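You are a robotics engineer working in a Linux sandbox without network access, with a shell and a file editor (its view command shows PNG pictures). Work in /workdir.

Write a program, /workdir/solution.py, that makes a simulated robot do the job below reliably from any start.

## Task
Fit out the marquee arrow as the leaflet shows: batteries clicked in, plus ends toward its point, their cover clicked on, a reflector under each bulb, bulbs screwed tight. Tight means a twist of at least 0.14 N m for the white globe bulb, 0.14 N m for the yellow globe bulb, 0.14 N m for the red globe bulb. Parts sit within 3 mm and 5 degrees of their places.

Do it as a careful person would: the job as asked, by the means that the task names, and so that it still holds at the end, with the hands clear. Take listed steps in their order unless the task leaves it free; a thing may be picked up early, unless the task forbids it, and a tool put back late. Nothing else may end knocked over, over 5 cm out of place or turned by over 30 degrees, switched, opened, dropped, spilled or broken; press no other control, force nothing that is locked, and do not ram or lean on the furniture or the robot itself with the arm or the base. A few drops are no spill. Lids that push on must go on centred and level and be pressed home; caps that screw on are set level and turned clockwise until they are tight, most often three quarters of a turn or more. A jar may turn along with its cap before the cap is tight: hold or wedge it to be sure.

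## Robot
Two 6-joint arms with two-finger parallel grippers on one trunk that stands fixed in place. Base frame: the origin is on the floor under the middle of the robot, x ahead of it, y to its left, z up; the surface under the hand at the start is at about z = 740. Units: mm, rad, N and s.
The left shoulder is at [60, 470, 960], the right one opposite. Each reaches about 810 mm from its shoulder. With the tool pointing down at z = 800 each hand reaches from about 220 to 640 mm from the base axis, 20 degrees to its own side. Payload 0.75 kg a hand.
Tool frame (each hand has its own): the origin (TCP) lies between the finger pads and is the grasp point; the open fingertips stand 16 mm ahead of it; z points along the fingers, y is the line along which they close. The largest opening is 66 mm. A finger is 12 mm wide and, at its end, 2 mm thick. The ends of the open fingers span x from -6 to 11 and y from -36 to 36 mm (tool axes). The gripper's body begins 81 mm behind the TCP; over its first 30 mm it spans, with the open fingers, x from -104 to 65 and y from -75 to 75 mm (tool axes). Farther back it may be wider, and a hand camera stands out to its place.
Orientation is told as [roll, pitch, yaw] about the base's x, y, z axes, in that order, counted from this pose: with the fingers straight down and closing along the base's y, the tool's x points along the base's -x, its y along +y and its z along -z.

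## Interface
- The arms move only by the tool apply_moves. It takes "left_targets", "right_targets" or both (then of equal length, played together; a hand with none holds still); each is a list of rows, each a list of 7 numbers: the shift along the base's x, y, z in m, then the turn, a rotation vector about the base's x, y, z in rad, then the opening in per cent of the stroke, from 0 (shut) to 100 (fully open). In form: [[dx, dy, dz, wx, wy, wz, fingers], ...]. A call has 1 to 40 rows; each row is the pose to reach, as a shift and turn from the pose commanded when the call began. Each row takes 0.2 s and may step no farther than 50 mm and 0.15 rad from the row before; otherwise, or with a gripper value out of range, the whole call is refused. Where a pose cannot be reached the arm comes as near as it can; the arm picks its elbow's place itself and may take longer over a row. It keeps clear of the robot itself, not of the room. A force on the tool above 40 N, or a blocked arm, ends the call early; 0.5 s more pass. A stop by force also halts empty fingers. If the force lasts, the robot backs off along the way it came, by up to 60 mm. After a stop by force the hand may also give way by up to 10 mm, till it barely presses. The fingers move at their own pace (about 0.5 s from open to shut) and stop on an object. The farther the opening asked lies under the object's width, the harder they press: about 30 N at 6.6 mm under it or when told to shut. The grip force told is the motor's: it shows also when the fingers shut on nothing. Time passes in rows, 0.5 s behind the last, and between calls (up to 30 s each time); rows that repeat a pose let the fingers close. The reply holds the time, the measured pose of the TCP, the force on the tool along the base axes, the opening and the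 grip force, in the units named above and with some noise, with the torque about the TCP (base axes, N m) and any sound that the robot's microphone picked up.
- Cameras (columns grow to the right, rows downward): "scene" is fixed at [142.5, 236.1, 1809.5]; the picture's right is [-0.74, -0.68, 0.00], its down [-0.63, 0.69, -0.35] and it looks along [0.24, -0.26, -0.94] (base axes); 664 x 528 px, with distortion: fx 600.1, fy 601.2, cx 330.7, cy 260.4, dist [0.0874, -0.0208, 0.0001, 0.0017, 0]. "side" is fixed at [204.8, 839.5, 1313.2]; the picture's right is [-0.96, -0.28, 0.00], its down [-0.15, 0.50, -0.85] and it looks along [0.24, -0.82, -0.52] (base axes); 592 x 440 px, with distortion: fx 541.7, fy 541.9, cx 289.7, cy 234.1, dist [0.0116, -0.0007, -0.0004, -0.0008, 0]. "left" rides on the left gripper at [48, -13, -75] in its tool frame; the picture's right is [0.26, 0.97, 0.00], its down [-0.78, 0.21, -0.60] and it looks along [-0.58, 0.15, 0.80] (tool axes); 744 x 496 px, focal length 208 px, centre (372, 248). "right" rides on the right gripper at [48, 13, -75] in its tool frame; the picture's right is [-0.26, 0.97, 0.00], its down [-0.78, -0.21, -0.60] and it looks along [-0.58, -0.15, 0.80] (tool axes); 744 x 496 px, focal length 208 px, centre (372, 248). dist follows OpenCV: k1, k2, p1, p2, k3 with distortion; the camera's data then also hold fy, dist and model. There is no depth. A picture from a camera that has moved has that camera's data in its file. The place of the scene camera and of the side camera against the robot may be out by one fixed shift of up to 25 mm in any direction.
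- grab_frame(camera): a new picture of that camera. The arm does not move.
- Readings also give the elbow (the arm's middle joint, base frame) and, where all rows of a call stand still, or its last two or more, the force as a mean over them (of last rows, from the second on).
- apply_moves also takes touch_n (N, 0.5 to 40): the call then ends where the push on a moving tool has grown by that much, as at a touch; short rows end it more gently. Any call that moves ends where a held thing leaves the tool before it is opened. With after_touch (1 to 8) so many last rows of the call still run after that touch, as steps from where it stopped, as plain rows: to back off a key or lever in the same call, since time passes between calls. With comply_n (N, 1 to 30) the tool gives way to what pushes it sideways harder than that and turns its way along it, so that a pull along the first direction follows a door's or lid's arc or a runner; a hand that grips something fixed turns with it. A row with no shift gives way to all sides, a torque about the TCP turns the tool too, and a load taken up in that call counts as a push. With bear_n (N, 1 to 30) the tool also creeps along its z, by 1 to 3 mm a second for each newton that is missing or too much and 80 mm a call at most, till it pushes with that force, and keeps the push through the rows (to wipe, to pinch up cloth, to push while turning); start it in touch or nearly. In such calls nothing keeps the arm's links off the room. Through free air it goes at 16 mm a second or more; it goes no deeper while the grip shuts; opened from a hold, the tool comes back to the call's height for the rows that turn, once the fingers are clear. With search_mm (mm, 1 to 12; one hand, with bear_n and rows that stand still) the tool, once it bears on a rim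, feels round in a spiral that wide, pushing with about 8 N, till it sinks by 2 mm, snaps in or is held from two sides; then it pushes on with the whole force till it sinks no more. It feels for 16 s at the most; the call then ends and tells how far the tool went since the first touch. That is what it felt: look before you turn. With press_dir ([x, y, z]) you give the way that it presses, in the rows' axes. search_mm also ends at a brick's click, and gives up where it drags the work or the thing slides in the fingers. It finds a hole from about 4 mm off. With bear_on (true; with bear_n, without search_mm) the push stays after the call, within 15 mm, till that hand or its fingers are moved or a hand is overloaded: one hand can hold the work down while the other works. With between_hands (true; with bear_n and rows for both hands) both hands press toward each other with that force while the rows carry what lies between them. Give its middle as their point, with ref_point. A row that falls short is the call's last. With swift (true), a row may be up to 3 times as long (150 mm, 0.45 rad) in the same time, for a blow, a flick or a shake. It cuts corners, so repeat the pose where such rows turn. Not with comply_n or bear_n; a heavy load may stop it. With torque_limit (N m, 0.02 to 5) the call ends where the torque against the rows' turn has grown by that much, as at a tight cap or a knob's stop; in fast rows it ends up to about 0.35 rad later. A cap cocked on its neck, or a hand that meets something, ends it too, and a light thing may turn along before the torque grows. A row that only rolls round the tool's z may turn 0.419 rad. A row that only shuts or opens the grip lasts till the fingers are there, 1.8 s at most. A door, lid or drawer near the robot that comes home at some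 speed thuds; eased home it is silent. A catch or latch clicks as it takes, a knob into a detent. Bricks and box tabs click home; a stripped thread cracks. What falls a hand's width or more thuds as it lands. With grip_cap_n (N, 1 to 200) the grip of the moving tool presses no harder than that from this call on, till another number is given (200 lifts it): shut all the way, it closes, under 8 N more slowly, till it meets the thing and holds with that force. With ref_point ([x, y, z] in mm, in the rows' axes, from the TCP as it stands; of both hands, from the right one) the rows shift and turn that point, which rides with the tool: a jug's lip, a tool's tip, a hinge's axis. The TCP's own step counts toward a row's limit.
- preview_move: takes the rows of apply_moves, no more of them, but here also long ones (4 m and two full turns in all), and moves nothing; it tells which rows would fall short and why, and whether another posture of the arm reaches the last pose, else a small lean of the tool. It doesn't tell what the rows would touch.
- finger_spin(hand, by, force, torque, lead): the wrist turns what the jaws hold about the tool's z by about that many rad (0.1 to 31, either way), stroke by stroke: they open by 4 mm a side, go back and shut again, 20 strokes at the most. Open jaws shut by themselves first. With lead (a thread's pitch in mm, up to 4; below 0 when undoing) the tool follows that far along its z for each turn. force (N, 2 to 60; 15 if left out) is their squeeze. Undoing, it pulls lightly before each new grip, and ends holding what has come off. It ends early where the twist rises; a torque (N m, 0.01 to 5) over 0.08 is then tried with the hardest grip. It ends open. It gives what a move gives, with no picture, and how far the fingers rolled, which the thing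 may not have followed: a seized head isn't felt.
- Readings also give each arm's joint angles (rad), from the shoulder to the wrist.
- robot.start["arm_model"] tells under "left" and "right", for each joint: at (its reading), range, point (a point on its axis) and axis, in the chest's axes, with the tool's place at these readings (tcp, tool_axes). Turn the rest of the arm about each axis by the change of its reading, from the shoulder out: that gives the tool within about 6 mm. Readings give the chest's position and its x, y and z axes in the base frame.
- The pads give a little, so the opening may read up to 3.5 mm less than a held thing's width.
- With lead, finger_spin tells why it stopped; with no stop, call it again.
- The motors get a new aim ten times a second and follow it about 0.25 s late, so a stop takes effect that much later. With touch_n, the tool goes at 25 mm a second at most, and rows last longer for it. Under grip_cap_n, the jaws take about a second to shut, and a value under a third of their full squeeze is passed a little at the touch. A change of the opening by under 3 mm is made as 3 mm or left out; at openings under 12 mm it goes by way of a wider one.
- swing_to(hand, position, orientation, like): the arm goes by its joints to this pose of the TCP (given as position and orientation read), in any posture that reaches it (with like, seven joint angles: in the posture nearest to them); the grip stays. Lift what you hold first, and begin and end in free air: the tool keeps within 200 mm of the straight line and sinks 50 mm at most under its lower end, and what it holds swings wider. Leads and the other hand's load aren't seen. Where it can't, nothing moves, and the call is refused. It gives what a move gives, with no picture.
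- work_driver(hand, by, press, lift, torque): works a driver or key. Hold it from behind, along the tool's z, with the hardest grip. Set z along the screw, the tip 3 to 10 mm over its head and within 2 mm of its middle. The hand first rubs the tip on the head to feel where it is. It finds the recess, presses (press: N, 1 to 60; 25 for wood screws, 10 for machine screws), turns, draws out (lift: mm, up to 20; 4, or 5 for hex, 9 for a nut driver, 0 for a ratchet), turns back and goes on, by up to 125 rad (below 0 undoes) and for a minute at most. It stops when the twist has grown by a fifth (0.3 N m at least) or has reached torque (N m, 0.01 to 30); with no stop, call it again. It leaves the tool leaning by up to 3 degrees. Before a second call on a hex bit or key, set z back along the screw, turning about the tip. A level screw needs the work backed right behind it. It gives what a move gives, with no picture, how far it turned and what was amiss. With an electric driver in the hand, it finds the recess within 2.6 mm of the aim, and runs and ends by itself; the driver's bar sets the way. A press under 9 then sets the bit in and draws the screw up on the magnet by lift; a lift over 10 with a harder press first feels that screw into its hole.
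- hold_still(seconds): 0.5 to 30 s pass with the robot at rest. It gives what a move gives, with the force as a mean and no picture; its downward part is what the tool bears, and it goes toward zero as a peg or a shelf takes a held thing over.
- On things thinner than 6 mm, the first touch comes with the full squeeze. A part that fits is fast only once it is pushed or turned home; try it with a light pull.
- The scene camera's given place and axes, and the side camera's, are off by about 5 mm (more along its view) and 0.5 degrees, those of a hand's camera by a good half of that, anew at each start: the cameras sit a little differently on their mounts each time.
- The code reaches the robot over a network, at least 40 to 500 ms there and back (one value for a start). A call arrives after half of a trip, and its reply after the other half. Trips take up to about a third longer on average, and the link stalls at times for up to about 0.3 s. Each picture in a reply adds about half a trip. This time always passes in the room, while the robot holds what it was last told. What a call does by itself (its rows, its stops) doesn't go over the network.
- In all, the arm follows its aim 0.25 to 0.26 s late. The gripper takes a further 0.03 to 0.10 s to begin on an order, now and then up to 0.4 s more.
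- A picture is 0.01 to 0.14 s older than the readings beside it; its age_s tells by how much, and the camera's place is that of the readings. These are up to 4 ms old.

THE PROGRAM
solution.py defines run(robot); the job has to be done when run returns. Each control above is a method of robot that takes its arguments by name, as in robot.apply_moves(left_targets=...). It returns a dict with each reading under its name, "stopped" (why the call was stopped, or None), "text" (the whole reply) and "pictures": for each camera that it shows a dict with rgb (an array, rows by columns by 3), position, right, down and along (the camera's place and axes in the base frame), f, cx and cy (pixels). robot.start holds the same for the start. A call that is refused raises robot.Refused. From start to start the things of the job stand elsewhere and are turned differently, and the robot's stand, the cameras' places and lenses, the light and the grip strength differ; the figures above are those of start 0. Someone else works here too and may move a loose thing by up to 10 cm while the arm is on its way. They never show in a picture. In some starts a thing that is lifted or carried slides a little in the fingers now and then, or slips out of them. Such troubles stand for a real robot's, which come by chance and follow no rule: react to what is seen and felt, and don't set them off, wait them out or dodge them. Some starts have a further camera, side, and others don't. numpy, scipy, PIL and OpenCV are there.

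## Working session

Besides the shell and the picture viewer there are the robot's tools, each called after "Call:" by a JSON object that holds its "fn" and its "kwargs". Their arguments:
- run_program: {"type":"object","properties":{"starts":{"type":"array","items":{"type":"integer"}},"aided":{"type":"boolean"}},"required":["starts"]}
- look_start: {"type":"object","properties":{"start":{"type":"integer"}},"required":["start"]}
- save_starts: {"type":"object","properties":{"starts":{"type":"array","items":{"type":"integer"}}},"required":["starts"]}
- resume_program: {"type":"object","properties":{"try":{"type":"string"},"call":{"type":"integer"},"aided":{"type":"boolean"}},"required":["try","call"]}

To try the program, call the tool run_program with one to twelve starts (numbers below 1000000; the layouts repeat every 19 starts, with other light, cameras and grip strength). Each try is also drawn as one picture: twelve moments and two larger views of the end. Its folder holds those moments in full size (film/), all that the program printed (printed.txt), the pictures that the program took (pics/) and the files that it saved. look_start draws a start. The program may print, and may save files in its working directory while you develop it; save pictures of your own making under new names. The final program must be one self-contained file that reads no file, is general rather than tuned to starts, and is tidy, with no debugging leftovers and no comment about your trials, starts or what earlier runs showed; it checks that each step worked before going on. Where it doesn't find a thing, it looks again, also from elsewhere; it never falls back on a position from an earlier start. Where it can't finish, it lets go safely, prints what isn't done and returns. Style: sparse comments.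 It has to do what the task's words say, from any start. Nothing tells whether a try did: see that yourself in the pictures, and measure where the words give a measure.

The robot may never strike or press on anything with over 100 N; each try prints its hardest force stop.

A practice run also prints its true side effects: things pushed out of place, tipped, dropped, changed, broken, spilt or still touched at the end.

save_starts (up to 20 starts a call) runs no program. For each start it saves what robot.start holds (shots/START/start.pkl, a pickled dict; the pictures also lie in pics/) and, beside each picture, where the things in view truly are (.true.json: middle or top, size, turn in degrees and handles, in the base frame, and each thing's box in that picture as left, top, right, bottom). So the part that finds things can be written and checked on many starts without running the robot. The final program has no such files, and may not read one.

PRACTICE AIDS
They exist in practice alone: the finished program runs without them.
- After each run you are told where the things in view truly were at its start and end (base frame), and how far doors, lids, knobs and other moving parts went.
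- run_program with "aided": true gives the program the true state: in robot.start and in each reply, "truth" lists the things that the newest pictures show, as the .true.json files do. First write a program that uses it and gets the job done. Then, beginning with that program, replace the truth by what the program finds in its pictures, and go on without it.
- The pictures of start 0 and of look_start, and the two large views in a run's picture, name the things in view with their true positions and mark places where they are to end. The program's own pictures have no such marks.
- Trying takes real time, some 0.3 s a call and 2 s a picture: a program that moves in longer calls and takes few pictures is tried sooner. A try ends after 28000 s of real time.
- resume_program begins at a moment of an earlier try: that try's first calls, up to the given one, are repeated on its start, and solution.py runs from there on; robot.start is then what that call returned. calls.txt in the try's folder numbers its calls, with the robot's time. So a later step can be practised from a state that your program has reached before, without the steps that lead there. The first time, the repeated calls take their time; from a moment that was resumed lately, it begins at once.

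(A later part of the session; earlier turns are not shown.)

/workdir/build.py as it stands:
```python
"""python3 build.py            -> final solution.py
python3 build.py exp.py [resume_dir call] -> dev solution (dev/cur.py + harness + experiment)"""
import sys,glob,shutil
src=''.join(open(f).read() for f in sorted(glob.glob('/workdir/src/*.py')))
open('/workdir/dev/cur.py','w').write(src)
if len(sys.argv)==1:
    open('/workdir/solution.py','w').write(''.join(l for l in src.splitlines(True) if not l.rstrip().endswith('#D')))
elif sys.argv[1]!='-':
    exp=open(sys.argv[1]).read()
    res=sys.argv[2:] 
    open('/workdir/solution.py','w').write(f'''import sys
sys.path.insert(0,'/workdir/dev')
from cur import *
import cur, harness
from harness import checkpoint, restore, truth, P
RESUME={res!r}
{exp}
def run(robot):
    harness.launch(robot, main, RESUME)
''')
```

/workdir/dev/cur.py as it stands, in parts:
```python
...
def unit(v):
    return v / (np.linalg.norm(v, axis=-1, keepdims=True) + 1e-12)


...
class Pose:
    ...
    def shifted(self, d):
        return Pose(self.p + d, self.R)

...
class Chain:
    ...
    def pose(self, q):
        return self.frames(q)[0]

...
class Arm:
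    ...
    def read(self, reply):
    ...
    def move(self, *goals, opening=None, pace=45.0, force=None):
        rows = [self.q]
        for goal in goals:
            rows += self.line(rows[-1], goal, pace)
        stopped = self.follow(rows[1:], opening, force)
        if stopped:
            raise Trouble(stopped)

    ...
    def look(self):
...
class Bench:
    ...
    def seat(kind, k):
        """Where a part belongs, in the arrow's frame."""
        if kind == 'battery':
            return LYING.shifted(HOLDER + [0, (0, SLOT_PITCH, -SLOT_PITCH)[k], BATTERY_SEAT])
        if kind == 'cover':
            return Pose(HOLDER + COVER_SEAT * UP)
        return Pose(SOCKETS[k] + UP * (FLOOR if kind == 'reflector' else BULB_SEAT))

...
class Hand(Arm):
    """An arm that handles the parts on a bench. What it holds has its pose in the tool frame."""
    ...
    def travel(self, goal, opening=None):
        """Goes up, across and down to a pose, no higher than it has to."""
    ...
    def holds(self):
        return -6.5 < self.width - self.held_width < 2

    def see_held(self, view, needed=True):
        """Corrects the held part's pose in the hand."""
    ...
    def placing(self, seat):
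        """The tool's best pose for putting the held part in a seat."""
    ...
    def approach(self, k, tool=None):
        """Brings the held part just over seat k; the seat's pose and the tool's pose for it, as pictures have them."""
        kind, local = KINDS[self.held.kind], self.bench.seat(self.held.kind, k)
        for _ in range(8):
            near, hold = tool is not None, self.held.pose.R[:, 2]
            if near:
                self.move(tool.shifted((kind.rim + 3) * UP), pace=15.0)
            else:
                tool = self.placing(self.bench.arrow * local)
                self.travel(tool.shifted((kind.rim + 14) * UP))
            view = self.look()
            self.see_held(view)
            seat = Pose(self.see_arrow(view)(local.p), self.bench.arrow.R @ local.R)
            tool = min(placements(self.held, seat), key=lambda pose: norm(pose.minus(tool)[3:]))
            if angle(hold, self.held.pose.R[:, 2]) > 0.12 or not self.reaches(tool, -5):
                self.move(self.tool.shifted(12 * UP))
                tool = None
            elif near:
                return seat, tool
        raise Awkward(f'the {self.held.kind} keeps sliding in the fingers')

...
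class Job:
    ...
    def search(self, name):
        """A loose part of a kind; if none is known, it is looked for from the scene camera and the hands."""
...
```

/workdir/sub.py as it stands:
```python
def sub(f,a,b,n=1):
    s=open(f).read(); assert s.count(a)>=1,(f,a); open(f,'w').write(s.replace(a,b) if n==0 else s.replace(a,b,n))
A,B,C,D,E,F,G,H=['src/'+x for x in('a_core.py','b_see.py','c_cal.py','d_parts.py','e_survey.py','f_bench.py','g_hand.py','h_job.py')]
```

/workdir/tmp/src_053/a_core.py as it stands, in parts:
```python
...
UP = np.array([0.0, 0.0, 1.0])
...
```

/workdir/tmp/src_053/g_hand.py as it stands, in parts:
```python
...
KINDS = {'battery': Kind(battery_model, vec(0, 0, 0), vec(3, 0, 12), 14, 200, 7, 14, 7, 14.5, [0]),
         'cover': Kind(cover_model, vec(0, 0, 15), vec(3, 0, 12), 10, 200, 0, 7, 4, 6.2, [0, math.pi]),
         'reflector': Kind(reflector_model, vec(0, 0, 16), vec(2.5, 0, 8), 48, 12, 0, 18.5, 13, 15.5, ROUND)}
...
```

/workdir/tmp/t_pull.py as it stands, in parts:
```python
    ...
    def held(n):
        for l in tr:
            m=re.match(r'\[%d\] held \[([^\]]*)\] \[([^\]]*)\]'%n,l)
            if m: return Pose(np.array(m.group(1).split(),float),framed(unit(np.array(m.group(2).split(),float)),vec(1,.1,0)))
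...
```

```bash
cd /workdir && cat > tmp/e28.py <<'EOF'
from sub import *
sub(G, """        kind, local = KINDS[self.held.kind], self.bench.seat(self.held.kind, k)
        for _ in range(8):
            near, hold = tool is not None, self.held.pose.R[:, 2]
            if near:
                self.move(tool.shifted((kind.rim + 3) * UP), pace=15.0)
            else:
                tool = self.placing(self.bench.arrow * local)
                self.travel(tool.shifted((kind.rim + 14) * UP))
            view = self.look()
            self.see_held(view)
""", """        kind, local = KINDS[self.held.kind], self.bench.seat(self.held.kind, k)
        # The cover is looked at beside the battery box, as their dark edges are hard to tell apart.
        aside = (25, 15) if self.held.kind == 'cover' else ()
        tool = None if aside else tool
        for _ in range(8):
            near, hold = tool is not None, self.held.pose.R[:, 2]
            if near:
                self.move(tool.shifted((kind.rim + 3) * UP), pace=15.0)
            else:
                tool = self.placing(self.bench.arrow * local)
                above, way = tool.shifted((kind.rim + 14) * UP), unit(tool.R[:, 0] * [1, 1, 0])
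                self.travel(next(filter(self.reaches, (above.shifted(d * way) for d in aside)), above))
            view = self.look()
            if not (near and aside and self.holds()):
                self.see_held(view)
""")
EOF
python3 -c "import sys; sys.path.insert(0,'/workdir'); exec(open('tmp/e28.py').read())"
cat > tmp/bstat.py <<'EOF'
import sys,re,glob
for r in sorted(sum([glob.glob('/workdir/runs/%s_start*'%a) for a in sys.argv[1:]],[])):
    cur=None; out=[]
    for l in open(r+'/trace.txt'):
        m=re.search(r"checkpoint \('(\w+)', (\d)",l)
        if m:
            cur=dict(z=[],p=0,ly=0,g=[],first=None,tr=0) if m.group(1)=='battery' else None
            if cur: out.append(cur)
        if not cur: continue
        nums=lambda s:[float(x) for x in re.findall(r'-?\d+\.?\d*(?:e-?\d+)?',s)]
        if '] held' in l: cur['z'].append(nums(l.split('held')[1])[2])
        if '] peck' in l:
            cur['p']+=1
            if cur['first'] is None: cur['first']=nums(l.split('peck')[1])[1:4]
        if '] lying' in l: cur['ly']+=1
        if 'TROUBLE' in l: cur['tr']+=1
        if '] grasp' in l: v=nums(l.split('hand')[1]); cur['g'].append((round(v[0]),round(v[2],2)))
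    print(r[-12:], ' | '.join('%s z%s p%d l%d t%d'%(c['g'][0] if c['g'] else '', ','.join('%.0f'%z for z in c['z'][:3]),c['p'],c['ly'],c['tr']) for c in out))
EOF
python3 tmp/bstat.py 050 054
```

```text
050_start154 (-1, -0.0) z12,11,10 p1 l1 t0 | (1, -0.15) z10,11,11 p1 l1 t0 | (-1, -0.0) z11,10,10 p1 l1 t0
050_start156 (-1, -0.0) z12,10,10 p2 l5 t0 | (-1, -0.0) z11,10,10 p2 l5 t0 | (-1, -0.0) z13,14,14 p1 l1 t0
050_start157 (-1, -0.0) z14,14,14 p1 l1 t0 | (-1, -0.0) z11,11,11 p1 l1 t0 | (-1, -0.0) z11,12,12 p1 l1 t0
050_start158 (-1, -0.0) z11,9,9 p2 l5 t0 | (-1, -0.0) z11,10,10 p1 l3 t0 | (-1, -0.0) z12,13,13 p1 l1 t0
050_start159 (-1, -0.0) z12,10,10 p1 l1 t0 | (-1, -0.0) z12,11,10 p1 l1 t0 | (-1, -0.0) z12,12,12 p1 l1 t0
050_start160 (-1, -0.0) z12,11,10 p2 l5 t1 | (1, -0.0) z10,10,10 p1 l1 t0 | (-1, -0.0) z11,12,12 p1 l1 t0
050_start161 (-1, -0.0) z13,12,12 p1 l1 t0 | (1, -0.0) z11,10,10 p1 l1 t0 | (-1, -0.0) z12,12,13 p1 l1 t0
050_start162 (-1, -0.0) z13,12,12 p2 l5 t0 | (-1, -0.0) z11,11,11 p1 l1 t0 | (-1, -0.0) z11,11,12 p1 l1 t0
050_start163 (-1, -0.0) z12,11,10 p1 l1 t0 | (1, -0.0) z9,9,8 p1 l1 t0 | (-1, -0.0) z11,10,9 p1 l1 t0
050_start164 (-1, -0.0) z12,11,11 p1 l1 t0 | (-1, -0.0) z11,10,10 p1 l1 t0 | (-1, -0.0) z12,12,13 p1 l1 t0
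050_start165 (-1, -0.0) z11,10,10 p1 l1 t0 | (1, -0.0) z10,9,8 p2 l5 t0 | (-1, -0.0) z12,12,12 p1 l1 t0
050_start166 (-1, -0.0) z13,14,11 p1 l1 t0 | (-1, 0.0) z11,13,12 p1 l1 t0 | (-1, -0.0) z13,12,12 p1 l1 t0
054_start166 (1, -0.0) z9,9,9 p2 l5 t0 | (1, -0.0) z10,11,11 p3 l11 t0 | (-1, -0.0) z12,12,12 p1 l1 t0
054_start167 (-1, -0.0) z11,10,9 p1 l1 t0 | (1, -0.0) z11,10,9 p2 l5 t0 | (-1, -0.0) z11,10,11 p1 l1 t0
054_start168 (-1, -0.0) z13,12,12 p1 l1 t0 | (-1, -0.0) z12,11,10 p1 l1 t0 | (-1, -0.0) z12,12,12 p1 l1 t0
054_start169 (-1, -0.0) z11,11,11 p1 l1 t0 | (-1, -0.0) z11,11,11 p1 l1 t0 | (-1, -0.0) z12,12,12 p1 l1 t0
054_start170 (-1, 0.15) z14,12,13 p1 l1 t0 | (-1, -0.0) z10,10,10 p2 l5 t1 | (-1, -0.0) z11,12,11 p1 l1 t0
054_start171 (-1, -0.0) z12,12,11 p3 l9 t0 | (1, -0.0) z11,11,10 p1 l1 t0 | (-1, -0.0) z13,13,13 p1 l1 t0
054_start172 (-1, -0.0) z12,10,10 p2 l5 t0 | (-1, -0.0) z11,10,10 p1 l1 t0 | (-1, -0.0) z12,12,11 p1 l1 t0
054_start173 (-1, -0.0) z13,12,11 p1 l1 t0 | (1, -0.15) z11,10,9 p3 l9 t1 | (-1, -0.0) z13,12,12 p1 l1 t0
054_start174 (-1, -0.0) z12,11,11 p1 l1 t0 | (-1, -0.0) z12,11,11 p2 l5 t0 | (-1, -0.0) z13,12,11 p2 l5 t0
054_start175 (-1, -0.0) z11,11,10 p1 l1 t0 | (-1, -0.0) z12,11,11 p1 l1 t0 | (-1, -0.0) z12,13,13 p1 l1 t0
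054_start176 (-1, -0.0) z11,10,10 p1 l1 t0 | (-1, -0.0) z11,10,10 p1 l1 t0 | (-1, -0.0) z11,11,11 p1 l1 t0
054_start177 (-1, -0.0) z12,11,11 p1 l1 t0 | (-1, -0.0) z11,10,10 p1 l1 t0 | (-1, -0.0) z11,11,12 p1 l1 t0
```

```bash
cd /workdir && for n in 054_start166 050_start165 050_start160 054_start169; do echo $n $(grep "checkpoint ('cover'" runs/$n/trace.txt | head -1); done; cat dev/j.py; python3 build.py dev/j.py 054_start173 244 1 && head -c 600 solution.py
```

```text
054_start166 [299] checkpoint ('cover', 0)
050_start165 [194] checkpoint ('cover', 0)
050_start160 [207] checkpoint ('cover', 0)
054_start169 [142] checkpoint ('cover', 0)
def main(robot):
    job = restore() if RESUME else Job(robot)
    stop = int(RESUME[2]) if len(RESUME) > 2 else 14
    if not hasattr(job, 'put_downs'): job.put_downs = 0
    for h in job.hands:
        h.clicked = False
        if not hasattr(h, 'first_bias'): h.first_bias = h.bias.copy()
    try:
        if stop < 14:
            if not job.bench: job.set_up()
            for _ in job.remaining[:stop]:
                checkpoint(job, job.remaining[0]); job.insist(job.fit)
            checkpoint(job, 'cut')
        else:
            job.work()
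    except Trouble as t:
        P('GAVE UP', t, job.remaining)
    job.leave()
    P('time', job.hands[1].reply['time_s'], job.hands[0].reply['time_s'])
import sys
sys.path.insert(0,'/workdir/dev')
from cur import *
import cur, harness
from harness import checkpoint, restore, truth, P
RESUME=['054_start173', '244', '1']
def main(robot):
    job = restore() if RESUME else Job(robot)
    stop = int(RESUME[2]) if len(RESUME) > 2 else 14
    if not hasattr(job, 'put_downs'): job.put_downs = 0
    for h in job.hands:
        h.clicked = False
        if not hasattr(h, 'first_bias'): h.first_bias = h.bias.copy()
    try:
        if stop < 14:
            if not job.bench: job.set_up()
            for _ in job.remaining[:stop]:
                checkp
```

Call:
{"fn": "resume_program", "kwargs": {"try": "054_start173", "call": 244, "aided": true}}

```text
start 173: the program ran to its end; ended at 491 s after 44 calls; force stops 0; side effects: none; picture: runs/055_start173/film.png
truly, at the start (base frame, mm): red marquee arrow middle [457.0, 23.0, 752.0], turned -178.0 degrees; silver reflector middle [420.0, 405.0, 752.0], turned 90.0 degrees; silver reflector middle [420.0, 327.0, 752.0], turned 90.0 degrees; silver reflector middle [420.0, 249.0, 752.0], turned 90.0 degrees; silver reflector middle [515.0, 369.0, 752.0], turned 90.0 degrees; silver reflector middle [559.0, 291.0, 752.0], turned -156.0 degrees; green battery middle [335.0, 398.0, 751.0], turned -90.0 degrees; green battery middle [335.0, 328.0, 751.0], turned 90.0 degrees; green battery middle [335.0, 258.0, 751.0], turned -90.0 degrees; battery cover middle [359.0, -311.0, 754.0], turned -117.0 degrees; white globe bulb middle [447.0, -393.0, 775.0], turned 91.0 degrees; white globe bulb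 middle [572.0, -274.0, 773.0], turned -58.0 degrees; yellow globe bulb middle [538.0, -425.0, 775.0], turned 91.0 degrees; yellow globe bulb middle [446.0, -313.0, 775.0], turned 91.0 degrees; red globe bulb middle [536.0, -351.0, 775.0], turned 91.0 degrees; reflector tray middle [445.0, 327.0, 746.0], turned -90.0 degrees
truly, at the end (base frame, mm): red marquee arrow middle [370.0, -22.0, 752.0], turned 155.0 degrees; silver reflector middle [420.0, 406.0, 752.0], turned 90.0 degrees; silver reflector middle [420.0, 328.0, 752.0], turned 90.0 degrees; silver reflector middle [419.0, 250.0, 752.0], turned 90.0 degrees; silver reflector middle [515.0, 369.0, 752.0], turned 90.0 degrees; silver reflector middle [559.0, 291.0, 752.0], turned -156.0 degrees; green battery middle [495.0, -80.0, 756.0], turned 154.0 degrees; green battery middle [488.0, -96.0, 756.0], turned 155.0 degrees; green battery middle [503.0, -64.0, 756.0], turned 154.0 degrees; battery cover middle [495.0, -80.0, 769.0], turned -25.0 degrees; white globe bulb middle [447.0, -393.0, 775.0], turned 91.0 degrees; white globe bulb middle [572.0, -274.0, 773.0], turned -58.0 degrees; yellow globe bulb middle [538.0, -425.0, 775.0], turned 91.0 degrees; yellow globe bulb middle [446.0, -313.0, 775.0], turned 91.0 degrees; red globe bulb middle [536.0, -351.0, 775.0], turned 91.0 degrees; bulb tray middle [446.0, -353.0, 749.0], turned -89.0 degrees
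```

```bash
cd /workdir && W=150 ./trc 055_start173 24 | grep -v listed; python3 build.py dev/j.py 054_start166 299 1
```

```text
[262] inspect cover [361.35 -314.01 742.95] [-0.01 0.02 1.] from [-1.04 -2.06 -1.02] 0.95 57 TRUE [359, -311, 754] y-117 t0
[262] grasp [363.25 -309.28 769.3] slant 0.163 axis in hand [0.15 0. -0.99] True 10 24
[266] near [0.32 0.15 0.32] 0.927 38
[267] settled [0.05 -0.18 0.55]
[268] gripped 11 26.4 [0.32 -0.23 0.36]
[270] held [0.08 0.26 27.13] [0.16 -0. -0.99] moved [-0.52 -0.21 -0.04 4.47 -4.16 -2.64] 0.919 34
[272] held [0.08 0.26 27.03] [0.15 -0. -0.99] moved [0. -0.01 -0.11 0.78 8.38 0.48] 0.838 31
[272] arrow [-0.31 -0.03 -0.29 0.69 0.82 -1.26] 0.852 121
[274] arrow [-0.04 0.53 -0.09 1.15 0.81 -0.12] 0.814 140
[278] peck 0 [-0.37 -0.32 3.79] [0.2 1.4 1.6]
[279] press 4 [-0.25 0.01 2.48] [-0.9 -2.5 1.5] False
[280] press 8 [-0.31 -0.64 1.95] [-6.2 -6.1 4.8] False
[281] press 12 [-0.16 -0.56 1.39] [0.2 -2.2 9.6] False
[282] press 16 [-0.44 -0.58 0.97] [-2.8 -3.4 13.8] False
[283] > heard: snap
[283] press 20 [-0.27 -0.25 0.39] [0.7 0.7 16.6] True
[286] checkpoint cut
[288] time 491.2 440.1
[288] end; real 82 s cpu 15 s
```

Call:
{"fn": "resume_program", "kwargs": {"try": "054_start166", "call": 299, "aided": true}}

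```text
start 166: the program ran to its end; ended at 527 s after 58 calls; force stops 0; side effects: none; picture: runs/056_start166/film.png
truly, at the start (base frame, mm): red marquee arrow middle [454.0, -16.0, 752.0], turned -169.0 degrees; silver reflector middle [427.0, 423.0, 752.0], turned 84.0 degrees; silver reflector middle [418.0, 346.0, 752.0], turned 84.0 degrees; silver reflector middle [410.0, 268.0, 752.0], turned 84.0 degrees; silver reflector middle [546.0, 371.0, 752.0], turned 170.0 degrees; silver reflector middle [508.0, 294.0, 752.0], turned 84.0 degrees; green battery middle [342.0, 425.0, 751.0], turned -96.0 degrees; green battery middle [334.0, 355.0, 751.0], turned 84.0 degrees; green battery middle [326.0, 286.0, 751.0], turned -96.0 degrees; battery cover middle [353.0, -252.0, 754.0], turned 49.0 degrees; white globe bulb middle [449.0, -348.0, 775.0], turned 94.0 degrees; white globe bulb middle [532.0, -229.0, 775.0], turned 94.0 degrees; yellow globe bulb middle [541.0, -377.0, 775.0], turned 94.0 degrees; yellow globe bulb middle [444.0, -269.0, 775.0], turned 94.0 degrees; red globe bulb middle [601.0, -189.0, 755.0], turned 79.0 degrees; reflector tray middle [443.0, 343.0, 746.0], turned -96.0 degrees
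truly, at the end (base frame, mm): red marquee arrow middle [362.0, -29.0, 752.0], turned 152.0 degrees; silver reflector middle [427.0, 423.0, 752.0], turned 84.0 degrees; silver reflector middle [418.0, 346.0, 752.0], turned 84.0 degrees; silver reflector middle [410.0, 268.0, 752.0], turned 84.0 degrees; silver reflector middle [546.0, 371.0, 752.0], turned 170.0 degrees; silver reflector middle [508.0, 294.0, 752.0], turned 84.0 degrees; green battery middle [483.0, -94.0, 757.0], turned 152.0 degrees; green battery middle [475.0, -110.0, 756.0], turned 153.0 degrees; green battery middle [492.0, -78.0, 756.0], turned 152.0 degrees; battery cover middle [483.0, -94.0, 769.0], turned -28.0 degrees; white globe bulb middle [449.0, -348.0, 775.0], turned 94.0 degrees; white globe bulb middle [532.0, -229.0, 775.0], turned 94.0 degrees; yellow globe bulb middle [541.0, -377.0, 775.0], turned 94.0 degrees; yellow globe bulb middle [444.0, -269.0, 775.0], turned 94.0 degrees; red globe bulb middle [601.0, -188.0, 755.0], turned 79.0 degrees; reflector tray middle [443.0, 343.0, 746.0], turned -96.0 degrees
```

```bash
cd /workdir && W=150 ./trc 056_start166 30 | grep -v listed; grep -n "aside" src/g_hand.py | head
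```

```text
[329] inspect cover [348.95 -255.39 743.74] [0. 0.02 1.] from [1.08 -3.28 -0.26] 0.912 62 TRUE [353, -252, 754] y49 t0
[329] grasp [351.07 -252.6 770.67] slant 0.0213 axis in hand [0. -0. -1.] True 10 24
[334] near [0.43 0.33 -0.45] 0.863 44
[337] settled [0.44 -0.57 -0.4]
[338] gripped 10.8 30.2 [0.84 -1.08 -0.38]
[340] held [2.66 0.2 26.73] [-0.01 0. -1.] moved [0.04 -1.22 0.12 11.56 0.81 -4.14] 0.897 35
[342] held [3.54 0.17 25.72] [0.03 -0. -1.] moved [0.88 -0.02 -1.01 -8.97 -39.91 -0.48] 0.878 36
[342] arrow [-0.16 0.25 -0.26 0.48 0.65 0.5] 0.874 76
[344] arrow [0.21 -0.16 -0.36 0.36 1.34 -0.9] 0.821 69
[348] peck 0 [-0.12 1.16 2.39] [-3.2 -2.6 2.7]
[349] press 4 [0.71 0.05 2.27] [3.7 2.4 4.8] False
[350] press 8 [0.6 -0.05 2.17] [-2.6 -2.2 6.1] False
[351] press 12 [0.51 -0.04 1.95] [5.1 3.9 10.4] False
[352] press 16 [0.61 0.05 1.75] [4.5 3.7 15.3] False
[353] > heard: snap
[353] press 20 [-0.09 -0.05 0.97] [-1.6 -1.1 19.3] True
[356] checkpoint cut
[357] time 527.0 451.6
[357] end; real 106 s cpu 24 s
131:                return self.grasp_aside(part)[0].shifted(40 * UP)
133:        return self.grasp_aside(part)[0].shifted(40 * UP)
223:    def grasp_aside(self, part):
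279:        tool, self.held_width, opening = (direct, kind.width, kind.width + 14) if direct else self.grasp_aside(part)
441:        aside = (25, 15) if self.held.kind == 'cover' else ()
442:        tool = None if aside else tool
450:                self.travel(next(filter(self.reaches, (above.shifted(d * way) for d in aside)), above))
452:            if not (near and aside and self.holds()):
```

```bash
cd /workdir && cat > dev/j2.py <<'EOF'
_g = Hand.grasps
def forced(self, part, depth=1.0):
    o = _g(self, part, depth)
    if part.kind == 'cover':
        o = [(c + 10 * abs((t.R.T @ part.pose.R[:, 2])[0] + 0.15), t) for c, t in o]
    return o
Hand.grasps = forced
EOF
cat dev/j.py >> dev/j2.py; python3 build.py dev/j2.py 054_start173 244 1
```

```text
(no output)
```

Call:
{"fn": "resume_program", "kwargs": {"try": "054_start173", "call": 244, "aided": true}}

```text
start 173: the program ran to its end; ended at 489 s after 42 calls; force stops 0; side effects: none; picture: runs/057_start173/film.png
truly, at the start (base frame, mm): red marquee arrow middle [457.0, 23.0, 752.0], turned -178.0 degrees; silver reflector middle [420.0, 405.0, 752.0], turned 90.0 degrees; silver reflector middle [420.0, 327.0, 752.0], turned 90.0 degrees; silver reflector middle [420.0, 249.0, 752.0], turned 90.0 degrees; silver reflector middle [515.0, 369.0, 752.0], turned 90.0 degrees; silver reflector middle [559.0, 291.0, 752.0], turned -156.0 degrees; green battery middle [335.0, 398.0, 751.0], turned -90.0 degrees; green battery middle [335.0, 328.0, 751.0], turned 90.0 degrees; green battery middle [335.0, 258.0, 751.0], turned -90.0 degrees; battery cover middle [359.0, -311.0, 754.0], turned -117.0 degrees; white globe bulb middle [447.0, -393.0, 775.0], turned 91.0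 degrees; white globe bulb middle [572.0, -274.0, 773.0], turned -58.0 degrees; yellow globe bulb middle [538.0, -425.0, 775.0], turned 91.0 degrees; yellow globe bulb middle [446.0, -313.0, 775.0], turned 91.0 degrees; red globe bulb middle [536.0, -351.0, 775.0], turned 91.0 degrees; reflector tray middle [445.0, 327.0, 746.0], turned -90.0 degrees
truly, at the end (base frame, mm): red marquee arrow middle [370.0, -25.0, 752.0], turned 154.0 degrees; silver reflector middle [420.0, 406.0, 752.0], turned 90.0 degrees; silver reflector middle [420.0, 328.0, 752.0], turned 90.0 degrees; silver reflector middle [419.0, 250.0, 752.0], turned 90.0 degrees; silver reflector middle [515.0, 369.0, 752.0], turned 90.0 degrees; silver reflector middle [559.0, 291.0, 752.0], turned -156.0 degrees; green battery middle [494.0, -85.0, 756.0], turned 154.0 degrees; green battery middle [486.0, -101.0, 756.0], turned 154.0 degrees; green battery middle [502.0, -68.0, 756.0], turned 154.0 degrees; battery cover middle [494.0, -85.0, 769.0], turned 154.0 degrees; white globe bulb middle [447.0, -393.0, 775.0], turned 91.0 degrees; white globe bulb middle [572.0, -274.0, 773.0], turned -58.0 degrees; yellow globe bulb middle [538.0, -425.0, 775.0], turned 91.0 degrees; yellow globe bulb middle [446.0, -313.0, 775.0], turned 91.0 degrees; red globe bulb middle [536.0, -351.0, 775.0], turned 91.0 degrees; bulb tray middle [446.0, -353.0, 749.0], turned -89.0 degrees
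```

```bash
cd /workdir && W=150 ./trc 057_start173 1000 | grep -v listed | sed -n '/inspect cover/,$p' | head -50
```

```text
[262] inspect cover [361.01 -314.18 743.04] [0. 0.01 1.] from [-1.38 -2.22 -0.93] 1 60 TRUE [359, -311, 754] y-117 t0
[262] grasp [361.57 -312.83 770.34] slant 0.14 axis in hand [-0.15 0. -0.99] True 10 24
[266] near [0.35 0. 0.08] 1 42
[267] settled [-1.12 0.4 0.73]
[268] gripped 10.9 26.2 [-0.76 0.51 0.72]
[270] held [4.6 0.16 27.42] [-0.15 -0. -0.99] moved [-0.89 1.1 -0.1 -5.57 -2.42 -0.68] 0.974 38
[272] held [4.69 0.14 27.27] [-0.15 -0. -0.99] moved [0.08 -0.03 -0.15 1.94 1.29 -0.83] 0.897 35
[272] arrow [-0.21 -0.18 -0.02 0.84 1.54 -0.12] 0.805 62
[274] arrow [-0.8 0.28 -0.14 0.13 0.58 0.09] 0.732 52
[277] peck 0 [0.33 -1.85 6.01] [0.8 0.8 2.1]
[278] press 4 [-0.63 0.19 5.6] [-2.1 -3.4 0.8] False
[279] press 8 [-0.21 -1.03 3.28] [-1.2 -2.2 1.2] False
[280] press 12 [-0.26 -0.92 1.85] [1.6 1.2 9.6] False
[281] press 16 [-0.09 -0.84 1.69] [2.5 1.5 13.8] False
[282] > heard: snap
[282] press 20 [0.38 -0.92 0.58] [6. 3.5 16.2] True
[285] checkpoint cut
[286] time 488.9 441.5
[286] end; real 83 s cpu 17 s
```

```bash
cd /workdir && python3 build.py && grep -n "#D\|checkpoint\|harness\|[^A-Za-z_]P(\|tb(" solution.py; grep -n "open(\|pickle\|truth" solution.py; python3 -c "import ast,sys; ast.parse(open('solution.py').read())"; cd /tmp && python3 -c "
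import importlib.util as u,time
t=time.time(); s=u.spec_from_file_location('s','/workdir/solution.py'); m=u.module_from_spec(s); s.loader.exec_module(m); print('imports', round(time.time()-t,1))"; cd /workdir; wc -l solution.py; cp solution.py tmp/final_058.py; rm -rf tmp/src_058; cp -r src tmp/src_058; python3 -m pyflakes solution.py 2>&1 | head -5
```

```text
imports 0.3
2415 solution.py
python3.13: No module named pyflakes
```

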